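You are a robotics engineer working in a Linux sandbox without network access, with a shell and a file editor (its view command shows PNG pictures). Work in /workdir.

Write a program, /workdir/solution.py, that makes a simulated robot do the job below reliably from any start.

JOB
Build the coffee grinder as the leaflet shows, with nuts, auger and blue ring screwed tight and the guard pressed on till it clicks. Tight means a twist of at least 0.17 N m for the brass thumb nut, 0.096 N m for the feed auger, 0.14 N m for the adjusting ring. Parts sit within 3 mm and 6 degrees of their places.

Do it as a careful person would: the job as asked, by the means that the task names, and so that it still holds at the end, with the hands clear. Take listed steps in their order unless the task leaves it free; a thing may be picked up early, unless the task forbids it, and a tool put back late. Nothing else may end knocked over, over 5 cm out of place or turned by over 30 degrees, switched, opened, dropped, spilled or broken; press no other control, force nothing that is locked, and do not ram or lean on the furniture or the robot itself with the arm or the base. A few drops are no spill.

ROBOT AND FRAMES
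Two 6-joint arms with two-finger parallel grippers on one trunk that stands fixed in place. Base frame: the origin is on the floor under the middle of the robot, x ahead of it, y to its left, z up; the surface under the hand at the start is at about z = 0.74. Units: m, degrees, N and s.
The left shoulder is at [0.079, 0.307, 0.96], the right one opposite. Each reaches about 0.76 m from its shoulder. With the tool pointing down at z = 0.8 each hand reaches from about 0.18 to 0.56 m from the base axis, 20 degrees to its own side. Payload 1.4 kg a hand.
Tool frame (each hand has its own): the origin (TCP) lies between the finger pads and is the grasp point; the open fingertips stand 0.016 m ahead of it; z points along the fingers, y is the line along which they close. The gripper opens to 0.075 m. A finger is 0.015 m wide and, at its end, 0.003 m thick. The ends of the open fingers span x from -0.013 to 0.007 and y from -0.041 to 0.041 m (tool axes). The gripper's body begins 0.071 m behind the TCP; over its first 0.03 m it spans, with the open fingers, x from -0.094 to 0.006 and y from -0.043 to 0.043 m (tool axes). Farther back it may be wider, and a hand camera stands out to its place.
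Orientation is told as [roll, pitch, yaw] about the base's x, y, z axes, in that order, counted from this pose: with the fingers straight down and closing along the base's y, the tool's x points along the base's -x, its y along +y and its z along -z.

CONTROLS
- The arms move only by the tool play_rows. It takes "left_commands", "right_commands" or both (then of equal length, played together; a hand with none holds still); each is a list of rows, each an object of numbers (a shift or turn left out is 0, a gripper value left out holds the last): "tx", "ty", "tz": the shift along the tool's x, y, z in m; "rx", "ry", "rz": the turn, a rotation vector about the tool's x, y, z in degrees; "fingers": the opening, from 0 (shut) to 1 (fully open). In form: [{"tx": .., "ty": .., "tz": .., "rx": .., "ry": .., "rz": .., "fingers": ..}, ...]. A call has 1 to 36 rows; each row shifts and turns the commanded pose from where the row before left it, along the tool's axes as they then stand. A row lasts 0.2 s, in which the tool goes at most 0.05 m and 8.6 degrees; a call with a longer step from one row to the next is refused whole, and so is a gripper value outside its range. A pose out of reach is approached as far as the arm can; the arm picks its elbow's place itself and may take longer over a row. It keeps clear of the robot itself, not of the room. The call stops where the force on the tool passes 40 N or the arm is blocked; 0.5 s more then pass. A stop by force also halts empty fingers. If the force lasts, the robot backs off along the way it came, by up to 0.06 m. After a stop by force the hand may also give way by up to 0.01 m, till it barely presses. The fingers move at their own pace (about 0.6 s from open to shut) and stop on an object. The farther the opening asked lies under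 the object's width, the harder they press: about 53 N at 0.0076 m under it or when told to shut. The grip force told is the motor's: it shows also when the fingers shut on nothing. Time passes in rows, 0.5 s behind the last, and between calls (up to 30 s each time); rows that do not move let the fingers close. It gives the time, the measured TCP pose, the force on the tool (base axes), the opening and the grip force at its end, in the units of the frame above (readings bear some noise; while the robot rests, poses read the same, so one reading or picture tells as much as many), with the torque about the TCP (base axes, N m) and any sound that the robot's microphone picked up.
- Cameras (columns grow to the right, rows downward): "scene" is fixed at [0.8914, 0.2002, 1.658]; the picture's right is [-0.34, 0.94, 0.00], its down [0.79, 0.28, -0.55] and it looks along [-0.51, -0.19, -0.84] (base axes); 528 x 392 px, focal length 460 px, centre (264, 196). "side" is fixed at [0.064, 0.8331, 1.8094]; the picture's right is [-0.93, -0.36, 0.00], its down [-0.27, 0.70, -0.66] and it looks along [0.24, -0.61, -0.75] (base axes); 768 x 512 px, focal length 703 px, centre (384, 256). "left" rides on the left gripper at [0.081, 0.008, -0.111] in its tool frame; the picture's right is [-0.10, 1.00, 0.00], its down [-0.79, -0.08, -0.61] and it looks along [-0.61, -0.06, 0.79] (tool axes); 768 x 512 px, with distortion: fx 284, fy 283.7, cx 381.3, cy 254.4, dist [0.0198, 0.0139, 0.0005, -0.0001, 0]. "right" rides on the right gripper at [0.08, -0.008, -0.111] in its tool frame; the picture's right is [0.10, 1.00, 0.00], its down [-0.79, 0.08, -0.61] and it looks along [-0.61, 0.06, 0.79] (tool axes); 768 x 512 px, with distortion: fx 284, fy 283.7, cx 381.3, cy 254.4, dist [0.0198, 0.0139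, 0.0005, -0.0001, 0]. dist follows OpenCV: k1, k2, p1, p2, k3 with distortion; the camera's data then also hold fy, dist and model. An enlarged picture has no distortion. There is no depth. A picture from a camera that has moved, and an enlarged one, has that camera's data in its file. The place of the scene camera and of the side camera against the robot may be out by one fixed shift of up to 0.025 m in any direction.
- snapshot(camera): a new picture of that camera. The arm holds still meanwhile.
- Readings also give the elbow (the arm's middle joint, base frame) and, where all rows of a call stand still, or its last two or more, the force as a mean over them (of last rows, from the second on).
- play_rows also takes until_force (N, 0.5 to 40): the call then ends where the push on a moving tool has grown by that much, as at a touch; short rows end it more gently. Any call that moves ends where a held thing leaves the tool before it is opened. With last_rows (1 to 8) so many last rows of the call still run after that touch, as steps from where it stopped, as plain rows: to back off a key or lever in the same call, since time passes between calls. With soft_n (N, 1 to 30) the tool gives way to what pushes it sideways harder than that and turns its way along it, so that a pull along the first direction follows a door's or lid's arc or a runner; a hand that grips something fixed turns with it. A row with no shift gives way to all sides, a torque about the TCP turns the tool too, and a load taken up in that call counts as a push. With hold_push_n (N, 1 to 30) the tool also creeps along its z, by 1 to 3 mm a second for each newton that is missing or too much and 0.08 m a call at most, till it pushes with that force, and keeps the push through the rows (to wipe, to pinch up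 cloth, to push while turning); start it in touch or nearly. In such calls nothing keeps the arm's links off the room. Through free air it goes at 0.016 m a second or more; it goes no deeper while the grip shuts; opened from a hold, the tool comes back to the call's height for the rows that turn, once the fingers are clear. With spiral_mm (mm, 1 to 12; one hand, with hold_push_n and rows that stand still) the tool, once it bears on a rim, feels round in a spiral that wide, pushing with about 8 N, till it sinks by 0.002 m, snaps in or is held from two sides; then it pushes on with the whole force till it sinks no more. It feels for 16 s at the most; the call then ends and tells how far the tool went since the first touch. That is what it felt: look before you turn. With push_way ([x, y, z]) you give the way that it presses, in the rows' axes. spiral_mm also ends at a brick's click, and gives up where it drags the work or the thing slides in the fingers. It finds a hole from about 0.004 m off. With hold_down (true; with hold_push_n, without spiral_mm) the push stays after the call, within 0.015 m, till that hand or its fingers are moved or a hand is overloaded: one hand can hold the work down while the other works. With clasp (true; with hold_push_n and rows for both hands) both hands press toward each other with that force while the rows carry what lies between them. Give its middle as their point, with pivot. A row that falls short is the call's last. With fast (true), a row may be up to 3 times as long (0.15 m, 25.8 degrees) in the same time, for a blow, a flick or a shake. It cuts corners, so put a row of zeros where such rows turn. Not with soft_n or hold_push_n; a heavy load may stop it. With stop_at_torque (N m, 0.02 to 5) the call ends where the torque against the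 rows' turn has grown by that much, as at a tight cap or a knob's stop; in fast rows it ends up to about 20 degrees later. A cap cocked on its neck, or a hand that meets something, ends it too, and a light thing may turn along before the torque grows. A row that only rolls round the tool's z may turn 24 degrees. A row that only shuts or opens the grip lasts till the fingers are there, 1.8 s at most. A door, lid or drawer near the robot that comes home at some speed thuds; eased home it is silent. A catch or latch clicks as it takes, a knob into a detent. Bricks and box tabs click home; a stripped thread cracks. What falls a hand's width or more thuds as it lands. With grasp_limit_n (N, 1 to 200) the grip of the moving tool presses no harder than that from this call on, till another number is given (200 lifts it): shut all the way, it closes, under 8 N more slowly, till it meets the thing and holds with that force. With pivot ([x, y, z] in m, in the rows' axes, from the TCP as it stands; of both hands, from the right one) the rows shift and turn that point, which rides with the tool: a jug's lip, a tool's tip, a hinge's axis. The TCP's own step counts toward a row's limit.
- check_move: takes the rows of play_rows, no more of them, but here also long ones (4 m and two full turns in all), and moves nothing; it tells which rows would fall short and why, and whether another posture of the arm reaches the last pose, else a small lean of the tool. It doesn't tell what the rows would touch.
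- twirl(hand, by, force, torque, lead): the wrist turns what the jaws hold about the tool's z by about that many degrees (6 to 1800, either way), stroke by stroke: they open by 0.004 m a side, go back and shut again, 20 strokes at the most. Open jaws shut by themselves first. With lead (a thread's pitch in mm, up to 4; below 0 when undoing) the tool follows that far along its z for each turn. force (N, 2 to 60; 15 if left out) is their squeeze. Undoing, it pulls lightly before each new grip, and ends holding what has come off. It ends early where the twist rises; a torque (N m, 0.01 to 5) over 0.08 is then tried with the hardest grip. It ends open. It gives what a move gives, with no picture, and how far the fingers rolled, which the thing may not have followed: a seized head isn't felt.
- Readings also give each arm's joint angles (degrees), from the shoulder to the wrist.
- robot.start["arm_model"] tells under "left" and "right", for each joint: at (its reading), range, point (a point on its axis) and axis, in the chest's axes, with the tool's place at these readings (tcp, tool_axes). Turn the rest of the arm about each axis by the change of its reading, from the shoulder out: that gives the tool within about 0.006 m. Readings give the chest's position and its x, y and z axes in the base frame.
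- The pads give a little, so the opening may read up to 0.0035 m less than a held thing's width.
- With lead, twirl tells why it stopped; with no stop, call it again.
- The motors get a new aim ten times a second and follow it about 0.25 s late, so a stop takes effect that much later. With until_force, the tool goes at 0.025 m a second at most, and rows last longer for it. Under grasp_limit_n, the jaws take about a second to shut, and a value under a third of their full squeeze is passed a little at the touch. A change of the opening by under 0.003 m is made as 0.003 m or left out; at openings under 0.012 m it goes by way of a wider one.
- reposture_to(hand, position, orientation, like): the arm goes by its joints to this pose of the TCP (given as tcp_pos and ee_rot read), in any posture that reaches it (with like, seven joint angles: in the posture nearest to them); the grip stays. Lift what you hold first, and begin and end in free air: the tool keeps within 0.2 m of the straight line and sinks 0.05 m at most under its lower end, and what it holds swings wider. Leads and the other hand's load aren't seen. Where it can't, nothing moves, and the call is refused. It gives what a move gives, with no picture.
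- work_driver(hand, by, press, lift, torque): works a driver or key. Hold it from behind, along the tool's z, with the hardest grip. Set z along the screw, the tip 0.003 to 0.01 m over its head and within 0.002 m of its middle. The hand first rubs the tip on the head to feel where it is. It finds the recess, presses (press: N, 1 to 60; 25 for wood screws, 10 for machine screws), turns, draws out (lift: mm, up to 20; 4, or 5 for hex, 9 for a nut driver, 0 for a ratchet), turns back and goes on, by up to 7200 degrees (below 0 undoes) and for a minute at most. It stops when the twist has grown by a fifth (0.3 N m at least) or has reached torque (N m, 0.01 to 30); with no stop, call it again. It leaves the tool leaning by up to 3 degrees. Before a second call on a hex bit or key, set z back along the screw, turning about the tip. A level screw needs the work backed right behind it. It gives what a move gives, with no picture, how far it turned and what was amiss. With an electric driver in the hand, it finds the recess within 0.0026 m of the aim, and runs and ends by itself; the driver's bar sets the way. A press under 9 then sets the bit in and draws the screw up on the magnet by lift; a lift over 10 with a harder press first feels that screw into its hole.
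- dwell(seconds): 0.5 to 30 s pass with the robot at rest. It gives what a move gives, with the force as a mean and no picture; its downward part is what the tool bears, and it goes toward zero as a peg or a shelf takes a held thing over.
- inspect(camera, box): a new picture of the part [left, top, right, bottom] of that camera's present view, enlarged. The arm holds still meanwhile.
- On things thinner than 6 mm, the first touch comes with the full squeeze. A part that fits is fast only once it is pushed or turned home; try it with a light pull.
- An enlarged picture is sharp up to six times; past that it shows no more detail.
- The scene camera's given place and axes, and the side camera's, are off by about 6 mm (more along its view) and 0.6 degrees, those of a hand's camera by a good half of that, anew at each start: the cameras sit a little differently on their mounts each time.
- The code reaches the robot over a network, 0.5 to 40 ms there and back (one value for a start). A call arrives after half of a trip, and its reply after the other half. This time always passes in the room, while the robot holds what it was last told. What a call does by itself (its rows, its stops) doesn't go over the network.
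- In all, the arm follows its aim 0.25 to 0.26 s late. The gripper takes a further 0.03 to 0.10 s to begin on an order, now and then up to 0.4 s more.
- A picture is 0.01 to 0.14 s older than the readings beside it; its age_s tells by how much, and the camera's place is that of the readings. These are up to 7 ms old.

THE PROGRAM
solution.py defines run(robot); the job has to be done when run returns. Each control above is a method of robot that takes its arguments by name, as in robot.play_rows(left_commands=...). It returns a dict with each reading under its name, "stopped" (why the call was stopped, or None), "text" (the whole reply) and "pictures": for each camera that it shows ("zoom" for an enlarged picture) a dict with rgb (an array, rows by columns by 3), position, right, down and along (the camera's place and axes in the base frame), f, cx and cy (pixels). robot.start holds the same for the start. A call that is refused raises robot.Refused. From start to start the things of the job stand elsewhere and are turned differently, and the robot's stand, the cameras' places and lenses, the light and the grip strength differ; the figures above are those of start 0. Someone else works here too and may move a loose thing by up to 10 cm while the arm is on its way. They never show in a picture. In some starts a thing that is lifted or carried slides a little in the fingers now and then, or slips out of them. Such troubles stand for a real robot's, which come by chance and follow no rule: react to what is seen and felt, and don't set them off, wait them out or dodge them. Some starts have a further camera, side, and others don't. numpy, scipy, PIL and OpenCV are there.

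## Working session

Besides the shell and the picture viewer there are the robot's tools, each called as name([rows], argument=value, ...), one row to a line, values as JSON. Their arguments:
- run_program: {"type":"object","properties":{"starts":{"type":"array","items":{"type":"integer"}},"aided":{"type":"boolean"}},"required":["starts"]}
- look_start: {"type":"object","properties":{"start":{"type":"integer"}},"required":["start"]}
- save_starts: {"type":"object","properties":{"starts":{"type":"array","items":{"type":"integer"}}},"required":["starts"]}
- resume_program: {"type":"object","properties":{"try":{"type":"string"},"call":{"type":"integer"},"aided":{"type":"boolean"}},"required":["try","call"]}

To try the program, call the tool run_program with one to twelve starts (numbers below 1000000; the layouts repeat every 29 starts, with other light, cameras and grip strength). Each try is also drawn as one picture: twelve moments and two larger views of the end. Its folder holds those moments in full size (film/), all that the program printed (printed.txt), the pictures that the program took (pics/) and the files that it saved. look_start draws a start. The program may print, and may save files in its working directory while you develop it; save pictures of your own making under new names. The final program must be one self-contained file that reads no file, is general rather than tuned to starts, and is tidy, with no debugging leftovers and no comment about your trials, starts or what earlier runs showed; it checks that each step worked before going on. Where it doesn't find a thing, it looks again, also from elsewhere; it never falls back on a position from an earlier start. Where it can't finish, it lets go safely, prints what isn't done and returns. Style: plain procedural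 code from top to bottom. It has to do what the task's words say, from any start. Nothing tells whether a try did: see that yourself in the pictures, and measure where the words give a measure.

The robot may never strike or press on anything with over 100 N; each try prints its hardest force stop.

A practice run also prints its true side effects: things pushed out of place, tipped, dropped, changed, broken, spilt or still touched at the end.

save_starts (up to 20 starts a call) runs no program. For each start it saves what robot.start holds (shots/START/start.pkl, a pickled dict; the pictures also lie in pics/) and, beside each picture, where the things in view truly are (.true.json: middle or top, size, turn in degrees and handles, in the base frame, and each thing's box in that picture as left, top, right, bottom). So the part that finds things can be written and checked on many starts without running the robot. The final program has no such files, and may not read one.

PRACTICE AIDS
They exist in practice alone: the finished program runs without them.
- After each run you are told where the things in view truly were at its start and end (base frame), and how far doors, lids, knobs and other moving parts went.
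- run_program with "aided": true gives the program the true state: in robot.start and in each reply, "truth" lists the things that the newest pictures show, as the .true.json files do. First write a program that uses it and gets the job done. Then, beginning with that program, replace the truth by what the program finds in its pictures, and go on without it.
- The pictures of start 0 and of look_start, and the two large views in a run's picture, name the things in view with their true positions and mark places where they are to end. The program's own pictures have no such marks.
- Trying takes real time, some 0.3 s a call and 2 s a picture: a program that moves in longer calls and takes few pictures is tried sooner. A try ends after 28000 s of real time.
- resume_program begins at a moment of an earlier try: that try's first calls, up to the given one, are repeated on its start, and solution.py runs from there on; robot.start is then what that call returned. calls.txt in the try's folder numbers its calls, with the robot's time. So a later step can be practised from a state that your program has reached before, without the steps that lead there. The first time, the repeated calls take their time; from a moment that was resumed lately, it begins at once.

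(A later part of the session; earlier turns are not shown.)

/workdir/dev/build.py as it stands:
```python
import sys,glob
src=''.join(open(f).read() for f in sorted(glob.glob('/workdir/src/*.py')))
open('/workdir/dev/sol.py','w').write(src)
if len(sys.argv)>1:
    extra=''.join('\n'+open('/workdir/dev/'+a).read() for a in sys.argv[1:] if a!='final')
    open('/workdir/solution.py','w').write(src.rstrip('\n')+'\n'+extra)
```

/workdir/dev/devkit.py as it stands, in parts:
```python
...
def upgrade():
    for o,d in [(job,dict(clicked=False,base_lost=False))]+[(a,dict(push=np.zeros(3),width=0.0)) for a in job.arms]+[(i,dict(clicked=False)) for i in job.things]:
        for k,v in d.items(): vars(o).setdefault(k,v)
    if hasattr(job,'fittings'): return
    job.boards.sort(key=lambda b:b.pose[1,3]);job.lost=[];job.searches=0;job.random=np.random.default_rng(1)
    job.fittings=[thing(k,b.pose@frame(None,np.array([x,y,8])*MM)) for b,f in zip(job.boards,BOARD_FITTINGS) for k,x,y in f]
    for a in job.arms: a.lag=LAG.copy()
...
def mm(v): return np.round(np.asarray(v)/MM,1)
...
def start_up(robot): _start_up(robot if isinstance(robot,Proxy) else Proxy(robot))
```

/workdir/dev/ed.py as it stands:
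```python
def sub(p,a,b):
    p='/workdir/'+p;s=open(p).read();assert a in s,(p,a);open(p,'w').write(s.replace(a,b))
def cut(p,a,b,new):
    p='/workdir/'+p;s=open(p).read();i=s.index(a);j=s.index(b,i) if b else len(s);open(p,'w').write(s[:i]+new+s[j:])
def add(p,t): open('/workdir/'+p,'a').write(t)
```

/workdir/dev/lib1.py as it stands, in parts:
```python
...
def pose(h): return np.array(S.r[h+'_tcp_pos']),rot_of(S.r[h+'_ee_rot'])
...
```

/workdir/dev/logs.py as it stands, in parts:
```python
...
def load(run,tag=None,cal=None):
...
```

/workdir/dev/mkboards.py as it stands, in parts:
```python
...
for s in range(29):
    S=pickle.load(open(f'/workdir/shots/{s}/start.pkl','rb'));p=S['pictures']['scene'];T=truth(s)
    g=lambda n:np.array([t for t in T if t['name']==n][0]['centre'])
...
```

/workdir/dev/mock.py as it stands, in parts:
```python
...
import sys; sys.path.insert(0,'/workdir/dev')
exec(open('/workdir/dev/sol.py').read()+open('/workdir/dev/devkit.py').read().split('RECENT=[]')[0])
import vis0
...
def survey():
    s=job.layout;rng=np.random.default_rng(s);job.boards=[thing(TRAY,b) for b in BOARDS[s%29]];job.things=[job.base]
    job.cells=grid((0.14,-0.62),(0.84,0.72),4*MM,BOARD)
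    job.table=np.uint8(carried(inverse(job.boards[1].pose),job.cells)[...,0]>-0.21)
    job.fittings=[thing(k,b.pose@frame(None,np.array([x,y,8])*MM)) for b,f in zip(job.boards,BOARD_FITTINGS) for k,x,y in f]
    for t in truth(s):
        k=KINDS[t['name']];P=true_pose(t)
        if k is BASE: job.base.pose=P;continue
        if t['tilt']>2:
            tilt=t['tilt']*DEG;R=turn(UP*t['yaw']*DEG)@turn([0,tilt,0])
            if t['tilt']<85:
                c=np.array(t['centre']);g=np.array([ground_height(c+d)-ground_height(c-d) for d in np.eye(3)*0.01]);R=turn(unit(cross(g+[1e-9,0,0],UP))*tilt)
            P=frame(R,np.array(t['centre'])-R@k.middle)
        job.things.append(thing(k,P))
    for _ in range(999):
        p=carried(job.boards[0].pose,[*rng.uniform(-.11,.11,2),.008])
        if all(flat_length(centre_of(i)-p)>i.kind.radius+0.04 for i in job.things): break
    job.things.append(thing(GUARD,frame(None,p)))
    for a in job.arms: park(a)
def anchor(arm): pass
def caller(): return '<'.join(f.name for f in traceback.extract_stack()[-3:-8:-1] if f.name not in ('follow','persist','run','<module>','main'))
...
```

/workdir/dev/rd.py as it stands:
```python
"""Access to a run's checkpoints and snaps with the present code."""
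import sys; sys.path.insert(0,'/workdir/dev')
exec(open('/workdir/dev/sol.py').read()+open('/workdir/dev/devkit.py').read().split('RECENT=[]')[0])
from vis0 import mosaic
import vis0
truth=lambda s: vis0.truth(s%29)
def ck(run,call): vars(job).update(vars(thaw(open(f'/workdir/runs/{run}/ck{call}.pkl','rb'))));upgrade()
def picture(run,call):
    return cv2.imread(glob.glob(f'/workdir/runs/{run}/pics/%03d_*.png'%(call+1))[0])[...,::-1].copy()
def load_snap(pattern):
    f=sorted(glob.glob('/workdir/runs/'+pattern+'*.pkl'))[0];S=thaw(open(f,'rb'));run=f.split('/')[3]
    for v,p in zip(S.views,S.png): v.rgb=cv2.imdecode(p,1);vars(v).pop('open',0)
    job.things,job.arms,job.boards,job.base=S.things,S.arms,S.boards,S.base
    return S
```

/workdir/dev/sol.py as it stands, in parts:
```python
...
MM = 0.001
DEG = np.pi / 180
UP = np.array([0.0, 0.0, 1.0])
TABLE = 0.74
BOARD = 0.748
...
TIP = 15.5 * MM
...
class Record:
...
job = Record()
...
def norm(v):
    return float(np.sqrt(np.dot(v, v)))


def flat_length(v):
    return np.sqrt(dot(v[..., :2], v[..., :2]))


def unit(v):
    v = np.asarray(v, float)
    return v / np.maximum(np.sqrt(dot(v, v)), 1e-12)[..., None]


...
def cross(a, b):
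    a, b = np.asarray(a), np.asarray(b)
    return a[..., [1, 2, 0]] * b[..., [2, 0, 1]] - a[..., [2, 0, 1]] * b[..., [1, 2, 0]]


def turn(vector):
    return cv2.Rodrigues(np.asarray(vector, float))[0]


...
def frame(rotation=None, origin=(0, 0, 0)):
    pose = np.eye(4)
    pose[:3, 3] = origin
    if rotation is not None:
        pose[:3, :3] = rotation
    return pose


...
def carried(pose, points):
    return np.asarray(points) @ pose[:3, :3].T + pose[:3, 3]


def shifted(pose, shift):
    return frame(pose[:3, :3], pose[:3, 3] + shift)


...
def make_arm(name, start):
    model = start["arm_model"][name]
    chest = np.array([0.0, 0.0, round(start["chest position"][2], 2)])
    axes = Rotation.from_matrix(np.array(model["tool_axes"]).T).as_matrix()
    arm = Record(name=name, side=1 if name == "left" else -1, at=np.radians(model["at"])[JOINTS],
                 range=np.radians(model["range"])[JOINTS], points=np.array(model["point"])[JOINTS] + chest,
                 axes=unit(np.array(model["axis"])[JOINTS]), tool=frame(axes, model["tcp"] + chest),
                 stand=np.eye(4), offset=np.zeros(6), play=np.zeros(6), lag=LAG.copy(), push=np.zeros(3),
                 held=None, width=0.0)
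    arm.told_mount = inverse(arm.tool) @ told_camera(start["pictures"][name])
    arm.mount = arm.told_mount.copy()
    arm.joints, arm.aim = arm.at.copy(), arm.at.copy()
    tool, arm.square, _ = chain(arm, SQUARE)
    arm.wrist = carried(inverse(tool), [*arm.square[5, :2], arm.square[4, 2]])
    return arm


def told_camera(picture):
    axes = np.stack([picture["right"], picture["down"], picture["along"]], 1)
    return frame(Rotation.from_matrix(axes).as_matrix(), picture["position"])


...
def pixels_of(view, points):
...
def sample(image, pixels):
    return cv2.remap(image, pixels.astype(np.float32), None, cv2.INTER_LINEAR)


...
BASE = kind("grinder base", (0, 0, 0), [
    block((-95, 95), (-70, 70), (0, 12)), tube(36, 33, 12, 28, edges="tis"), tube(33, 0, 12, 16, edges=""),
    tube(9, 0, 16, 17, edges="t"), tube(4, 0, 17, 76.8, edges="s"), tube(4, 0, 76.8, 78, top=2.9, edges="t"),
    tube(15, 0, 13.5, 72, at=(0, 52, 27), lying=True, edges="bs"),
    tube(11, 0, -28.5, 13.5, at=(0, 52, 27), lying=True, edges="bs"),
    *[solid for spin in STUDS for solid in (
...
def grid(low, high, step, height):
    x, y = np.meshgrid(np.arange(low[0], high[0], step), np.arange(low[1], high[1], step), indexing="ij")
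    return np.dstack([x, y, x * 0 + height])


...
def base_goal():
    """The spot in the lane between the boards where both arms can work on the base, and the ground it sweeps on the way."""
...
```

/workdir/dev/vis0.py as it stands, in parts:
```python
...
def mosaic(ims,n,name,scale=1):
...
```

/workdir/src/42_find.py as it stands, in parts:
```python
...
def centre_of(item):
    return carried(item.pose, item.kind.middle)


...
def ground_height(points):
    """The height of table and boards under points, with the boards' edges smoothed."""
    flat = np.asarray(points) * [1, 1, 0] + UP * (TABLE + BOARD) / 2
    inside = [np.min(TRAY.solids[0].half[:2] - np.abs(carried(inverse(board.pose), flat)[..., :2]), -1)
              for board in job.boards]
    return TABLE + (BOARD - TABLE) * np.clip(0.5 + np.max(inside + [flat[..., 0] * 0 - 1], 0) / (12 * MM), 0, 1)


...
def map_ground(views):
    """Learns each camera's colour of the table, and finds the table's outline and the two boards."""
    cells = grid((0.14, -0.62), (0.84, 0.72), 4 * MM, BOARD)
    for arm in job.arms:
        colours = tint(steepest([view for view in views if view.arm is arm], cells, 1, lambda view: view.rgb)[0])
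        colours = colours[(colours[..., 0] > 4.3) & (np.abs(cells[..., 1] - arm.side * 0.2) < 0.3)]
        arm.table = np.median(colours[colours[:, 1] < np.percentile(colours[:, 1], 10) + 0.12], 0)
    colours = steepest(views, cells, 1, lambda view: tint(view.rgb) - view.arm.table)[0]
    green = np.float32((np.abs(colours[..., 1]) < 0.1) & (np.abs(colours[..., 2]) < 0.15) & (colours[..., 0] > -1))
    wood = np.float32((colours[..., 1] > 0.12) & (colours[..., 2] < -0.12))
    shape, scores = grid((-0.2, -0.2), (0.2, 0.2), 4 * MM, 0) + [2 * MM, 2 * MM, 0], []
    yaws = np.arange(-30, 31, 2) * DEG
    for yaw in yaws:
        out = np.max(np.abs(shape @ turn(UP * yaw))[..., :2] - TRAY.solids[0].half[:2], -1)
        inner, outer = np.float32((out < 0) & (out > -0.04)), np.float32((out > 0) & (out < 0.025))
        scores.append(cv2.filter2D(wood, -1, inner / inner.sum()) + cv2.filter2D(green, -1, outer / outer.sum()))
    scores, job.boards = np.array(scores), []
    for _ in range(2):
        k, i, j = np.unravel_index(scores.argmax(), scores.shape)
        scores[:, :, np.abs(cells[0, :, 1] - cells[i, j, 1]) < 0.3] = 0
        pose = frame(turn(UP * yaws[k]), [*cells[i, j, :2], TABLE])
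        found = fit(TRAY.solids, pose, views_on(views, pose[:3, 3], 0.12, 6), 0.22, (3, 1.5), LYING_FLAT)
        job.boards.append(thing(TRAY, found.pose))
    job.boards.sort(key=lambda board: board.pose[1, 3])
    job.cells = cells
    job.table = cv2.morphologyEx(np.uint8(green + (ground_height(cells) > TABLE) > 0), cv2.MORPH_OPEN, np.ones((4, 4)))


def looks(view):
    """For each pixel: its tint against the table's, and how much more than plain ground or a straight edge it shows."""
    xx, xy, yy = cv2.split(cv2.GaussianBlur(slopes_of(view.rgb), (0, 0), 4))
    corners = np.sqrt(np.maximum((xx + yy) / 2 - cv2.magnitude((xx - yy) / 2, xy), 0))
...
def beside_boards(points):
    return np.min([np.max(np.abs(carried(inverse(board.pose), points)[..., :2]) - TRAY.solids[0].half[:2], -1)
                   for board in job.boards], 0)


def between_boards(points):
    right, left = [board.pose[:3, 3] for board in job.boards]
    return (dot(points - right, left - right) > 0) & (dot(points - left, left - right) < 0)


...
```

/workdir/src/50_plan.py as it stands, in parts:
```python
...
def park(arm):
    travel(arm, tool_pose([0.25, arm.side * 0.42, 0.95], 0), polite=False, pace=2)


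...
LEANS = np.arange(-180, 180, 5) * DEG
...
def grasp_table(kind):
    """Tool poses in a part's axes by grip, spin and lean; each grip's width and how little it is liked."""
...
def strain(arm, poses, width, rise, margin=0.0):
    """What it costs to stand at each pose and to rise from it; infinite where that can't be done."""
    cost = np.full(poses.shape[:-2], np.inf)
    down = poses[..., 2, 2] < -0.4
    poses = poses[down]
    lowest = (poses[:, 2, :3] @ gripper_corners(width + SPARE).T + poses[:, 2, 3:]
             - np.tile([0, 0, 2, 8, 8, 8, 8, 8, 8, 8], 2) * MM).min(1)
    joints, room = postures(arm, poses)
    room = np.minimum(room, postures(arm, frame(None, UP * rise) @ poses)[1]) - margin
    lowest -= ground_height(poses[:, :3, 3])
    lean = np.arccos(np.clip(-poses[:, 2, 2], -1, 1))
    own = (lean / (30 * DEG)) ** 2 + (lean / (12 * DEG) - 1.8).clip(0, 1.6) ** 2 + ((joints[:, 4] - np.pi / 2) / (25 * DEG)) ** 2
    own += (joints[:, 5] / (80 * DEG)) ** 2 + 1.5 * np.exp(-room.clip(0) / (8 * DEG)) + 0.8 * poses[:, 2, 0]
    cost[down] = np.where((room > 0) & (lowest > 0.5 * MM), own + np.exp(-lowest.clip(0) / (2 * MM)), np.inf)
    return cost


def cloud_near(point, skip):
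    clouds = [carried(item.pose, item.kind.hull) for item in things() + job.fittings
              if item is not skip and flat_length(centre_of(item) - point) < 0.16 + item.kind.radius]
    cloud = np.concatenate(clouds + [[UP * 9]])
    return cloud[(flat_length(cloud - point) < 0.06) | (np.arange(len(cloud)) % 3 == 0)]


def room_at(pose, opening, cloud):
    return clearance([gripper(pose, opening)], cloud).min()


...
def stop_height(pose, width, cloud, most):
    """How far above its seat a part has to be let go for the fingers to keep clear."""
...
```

```bash
cd /workdir/dev; cat > t_ly.py <<'EOF'
from rd import *
ims=[]
for s in range(29):
    S=pickle.load(open(f'/workdir/shots/{s}/start.pkl','rb'))
    for t in truth(s):
        if t['tilt']>80:
            best=None
            for n,p in S['pictures'].items():
                v=Record(rgb=p['rgb'],f=p['f'],fy=p.get('fy',p['f']),cx=p['cx'],cy=p['cy'],dist=np.array(p.get('dist',np.zeros(5)),float),pose=told_camera(p))
                q=pixels_of(v,np.array(t['centre']));d=norm(v.pose[:3,3]-t['centre'])/v.f
                if 15<q[0]<v.rgb.shape[1]-15 and 15<q[1]<v.rgb.shape[0]-15 and (best is None or d<best[0]): best=(d,v)
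            cells=grid(np.array(t['centre'])-0.06,np.array(t['centre'])+0.06,0.4*MM,0.745)[:300,:300][::-1,::-1]
            im=sample(best[1].rgb,pixels_of(best[1],cells)).copy();cv2.putText(im,'%d %s'%(s,t['name'][-6:]),(4,20),0,0.7,(255,0,0),2);ims.append(im)
mosaic(ims,6,'v',1)
EOF
python3 t_ly.py
```

```text
(no output)
```

View /workdir/pics/v.png

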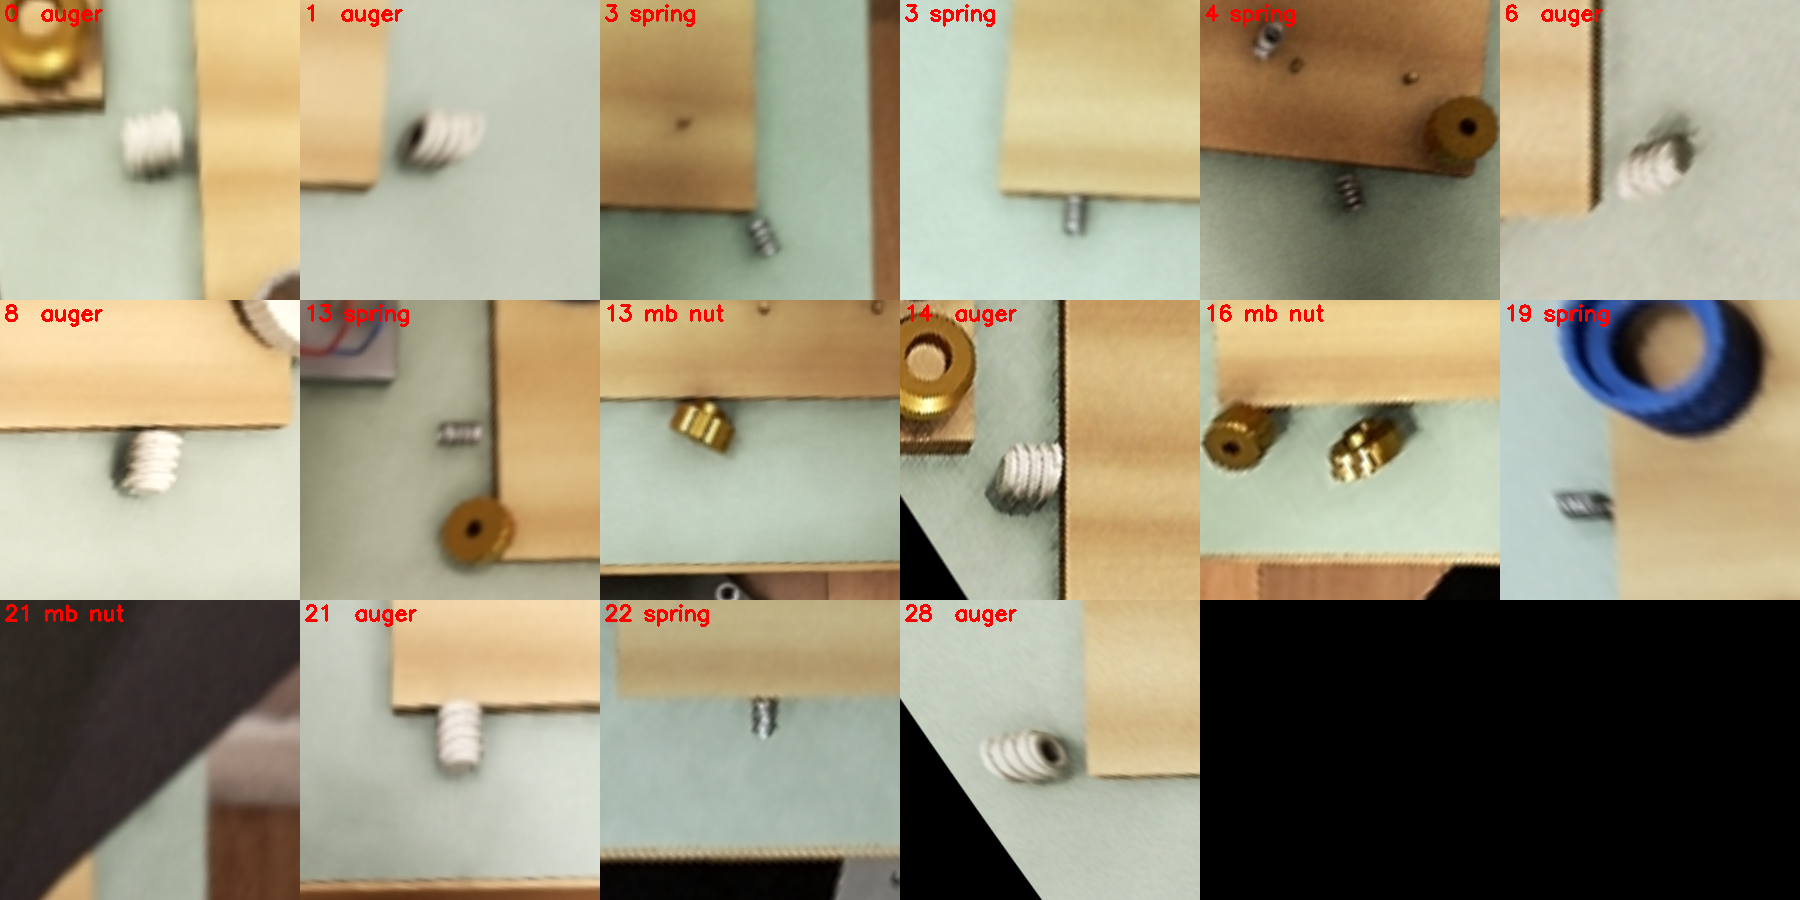

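```bash
cd /workdir; python3 - <<'EOF'
import sys; sys.path.insert(0,'/workdir/dev')
from ed import *
sub('dev/mock.py','''            if t['tilt']<85:
                c=np.array(t['centre']);g=np.array([ground_height(c+d)-ground_height(c-d) for d in np.eye(3)*0.01]);R=turn(unit(cross(g+[1e-9,0,0],UP))*tilt)
            P=frame(R,np.array(t['centre'])-R@k.middle)
''','''            c=np.array(t['centre']);g=unit(np.array([beside_boards(c+d)-beside_boards(c-d) for d in np.eye(3)*0.002])*[1,1,0])
            if t['tilt']>85: c+=g*(k.height/2+rng.uniform(1,5)*MM-beside_boards(c));g=turn(UP*rng.uniform(-20,20)*DEG)@g
            R=turn(unit(cross(UP,g))*tilt);P=frame(R,c-R@k.middle)
            if t['tilt']<85:
                for e in np.arange(-30,30)*MM:
                    Q=shifted(P,g*(e-beside_boards(c)));pts=carried(Q,k.hull)
                    if (pts[beside_boards(pts)<0,2]>BOARD-1.5*MM).all(): P=Q;break
        else:
            c=P[:3,3];g=unit(np.array([beside_boards(c+d)-beside_boards(c-d) for d in np.eye(3)*0.002])*[1,1,0])
            if P[2,3]>BOARD-2*MM: P=shifted(P,-g*max(beside_boards(c)+2*MM,0))
            else: P=shifted(P,g*max(k.radius-beside_boards(c),0))
''')
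sub('dev/mock.py',"    for a in job.arms: park(a)\n","    job.clutter=np.zeros((0,3))\n    for a in job.arms: park(a)\n")
PL='src/50_plan.py'
sub(PL,'''    lowest -= ground_height(poses[:, :3, 3])
''','''    lowest -= np.where(beside_boards(poses[:, :3, 3] + poses[:, :3, 2] * TIP) < -6 * MM, BOARD, TABLE)
''')
sub(PL,'''    cloud = np.concatenate(clouds + [[UP * 9]])
''','''    rim = grid(point - 0.05, point + 0.05, 3 * MM, BOARD - 1 * MM).reshape(-1, 3)
    rim = rim[np.abs(beside_boards(rim) + 4 * MM) < 4 * MM]
    cloud = np.concatenate(clouds + [rim, job.clutter[flat_length(job.clutter - point) < 0.16], [UP * 9]])
''')
F='src/42_find.py'
sub(F,'''np.ones((4, 4)))

''','''np.ones((4, 4)))
    foreign = np.uint8((job.table == 0) & ~between_boards(cells) & (cells[..., 0] > job.boards[1].pose[0, 3] - 0.12))
    depth = cv2.distanceTransform(cv2.morphologyEx(foreign, cv2.MORPH_OPEN, np.ones((11, 11))), cv2.DIST_L2, 5) * 4 * MM
    job.clutter = (cells + UP * np.minimum(depth - 5 * MM, 22 * MM)[..., None])[(depth > 0) & (beside_boards(cells) > 0.02)]

''')
sub(F,'"""Learns each camera\'s colour of the table, and finds the table\'s outline and the two boards."""','"""Learns each camera\'s colour of the table, and finds the table\'s outline, the two boards and what stands beside them."""')
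sub('dev/devkit.py',"dict(clicked=False,base_lost=False)","dict(clicked=False,base_lost=False,clutter=np.zeros((0,3)))")
EOF
python3 dev/build.py; cd dev; export OMP_NUM_THREADS=1; (NOCHECK=1 python3 mock.py 3 > /tmp/m1.txt &) ; cat > t_a.py <<'EOF'
from mock import *
R.start=pickle.load(open('/workdir/shots/1/start.pkl','rb'));job.layout=1;job.target=None
start_up(R);survey();goal,zone=base_goal();item=job.base;G=shifted(item.pose,(goal-item.pose[:3,3])*[1,1,0])
table,widths,dislike=grasp_table(BASE)
for arm in job.arms:
    c=strain(arm,item.pose@table[0],widths[0],0.03);own=carried(item.pose,BASE.hull);around=cloud_near(centre_of(item),item)
    print(arm.name,np.isfinite(c).sum())
    for k in np.argsort(c.ravel())[:400:25]:
        i=np.unravel_index(k,c.shape);P=(item.pose@table[0])[i]
        print(i[0]*5,LEANS[i[1]]/DEG,'%.1f'%c[i],mm(room_at(P,0.017,own)),mm(room_at(P,0.017,around)),strain(arm,(G@table[0])[i][None],0.008,0.02,3*DEG),stop_height((G@table[0])[i],0.008,cloud_near(goal,item),-0.003))
EOF
python3 t_a.py
```

```text
right 112
310 35.0 3.1 4.5 100.0 [2.2647] 0.0
335 40.0 4.7 4.7 87.0 [3.82] 0.0
335 50.0 5.6 4.7 78.5 [5.0349] 0.0
340 55.0 6.6 4.7 79.0 [5.9396] 0.0
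0 55.0 9.0 4.5 32.9 [7.9599] 0.0
355 125.00000000000001 inf -27.4 20.3 [inf] 0.0
0 -90.0 inf -31.5 131.5 [inf] inf
10 35.0 inf 4.6 58.3 [3.8637] 0.0
10 -80.0 inf -27.5 143.6 [inf] inf
10 125.00000000000001 inf -28.8 -18.5 [inf] 0.0
15 -25.0 inf 4.6 115.7 [inf] 0.0
15 100.0 inf -6.2 -18.6 [inf] 0.0
20 -55.0 inf -6.9 134.8 [inf] 0.0
20 -170.0 inf -8.2 61.3 [inf] 0.0
20 35.0 inf 4.7 53.7 [4.5065] 0.0
25 -119.99999999999999 inf -12.6 145.4 [inf] inf
left 208
250 29.999999999999996 1.5 4.7 109.7 [1.1116] 0.0
245 35.0 2.3 4.7 110.1 [2.1512] 0.0
240 40.0 3.8 4.6 113.4 [3.6413] 0.0
230 45.0 4.8 4.5 126.0 [4.543] 0.0
295 40.0 5.6 4.7 105.1 [5.9398] 0.0
285 50.0 6.4 4.6 103.3 [7.2505] 0.0
280 59.99999999999999 7.6 4.6 105.9 [8.8241] 0.0
190 50.0 9.4 4.6 132.8 [8.9265] 0.0
5 -50.0 12.4 0.1 122.0 [12.3233] 0.0
355 65.0 inf 4.5 37.6 [inf] 0.0
0 -90.0 inf -31.5 131.5 [inf] inf
15 155.0 inf -27.9 22.4 [inf] 0.0
15 40.0 inf 4.6 42.1 [inf] 0.0
20 -115.0 inf -18.4 142.8 [inf] inf
20 90.0 inf 4.7 18.1 [inf] 0.0
25 -65.0 inf -12.3 144.2 [inf] inf
```

```bash
cd /workdir; wc -l src/*.py dev/src/*.py 2>/dev/null; ls; ls dev
```

```text
    49 src/00_head.py
    92 src/10_geom.py
   107 src/20_arm.py
   126 src/25_move.py
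    53 src/30_cam.py
   159 src/32_solid.py
   106 src/34_fit.py
    95 src/36_parts.py
    97 src/40_calib.py
   349 src/42_find.py
   254 src/50_plan.py
   191 src/60_look.py
   298 src/70_work.py
   176 src/80_job.py
  2152 total
dev
pics
runs
shots
solution.py
src
start0
tool_layouts.py
ba.py
build.py
cache
devkit.py
ed.py
fitk.py
fitk2.py
fitk3.py
kin0.py
lib0.py
lib1.py
lm.pkl
logs.py
meas.py
mkboards.py
mock.py
mv.py
ov.py
plot.py
rd.py
sfm.py
sol.py
src_old
starts.json
surveys.py
t_a.py
t_abs.py
t_abs2.py
t_b.py
t_b2.py
t_c.py
t_cal.py
t_cl.py
t_d1.py
t_d2.py
t_d3.py
t_d4.py
t_e.py
t_f.py
t_f2.py
t_f3.py
t_f4.py
t_flex.py
t_gba.py
t_k.py
t_lag.py
t_lay.py
t_lm.py
t_ly.py
t_m.py
t_o.py
t_p.py
t_p2.py
t_q.py
t_s.py
t_s2.py
t_s3.py
t_s4.py
t_s5.py
t_s6.py
t_st.py
t_sv.py
t_v.py
t_v2.py
t_w.py
tri.py
vis0.py
x1.py
x2.py
x3.py
x4.py
x5.py
```

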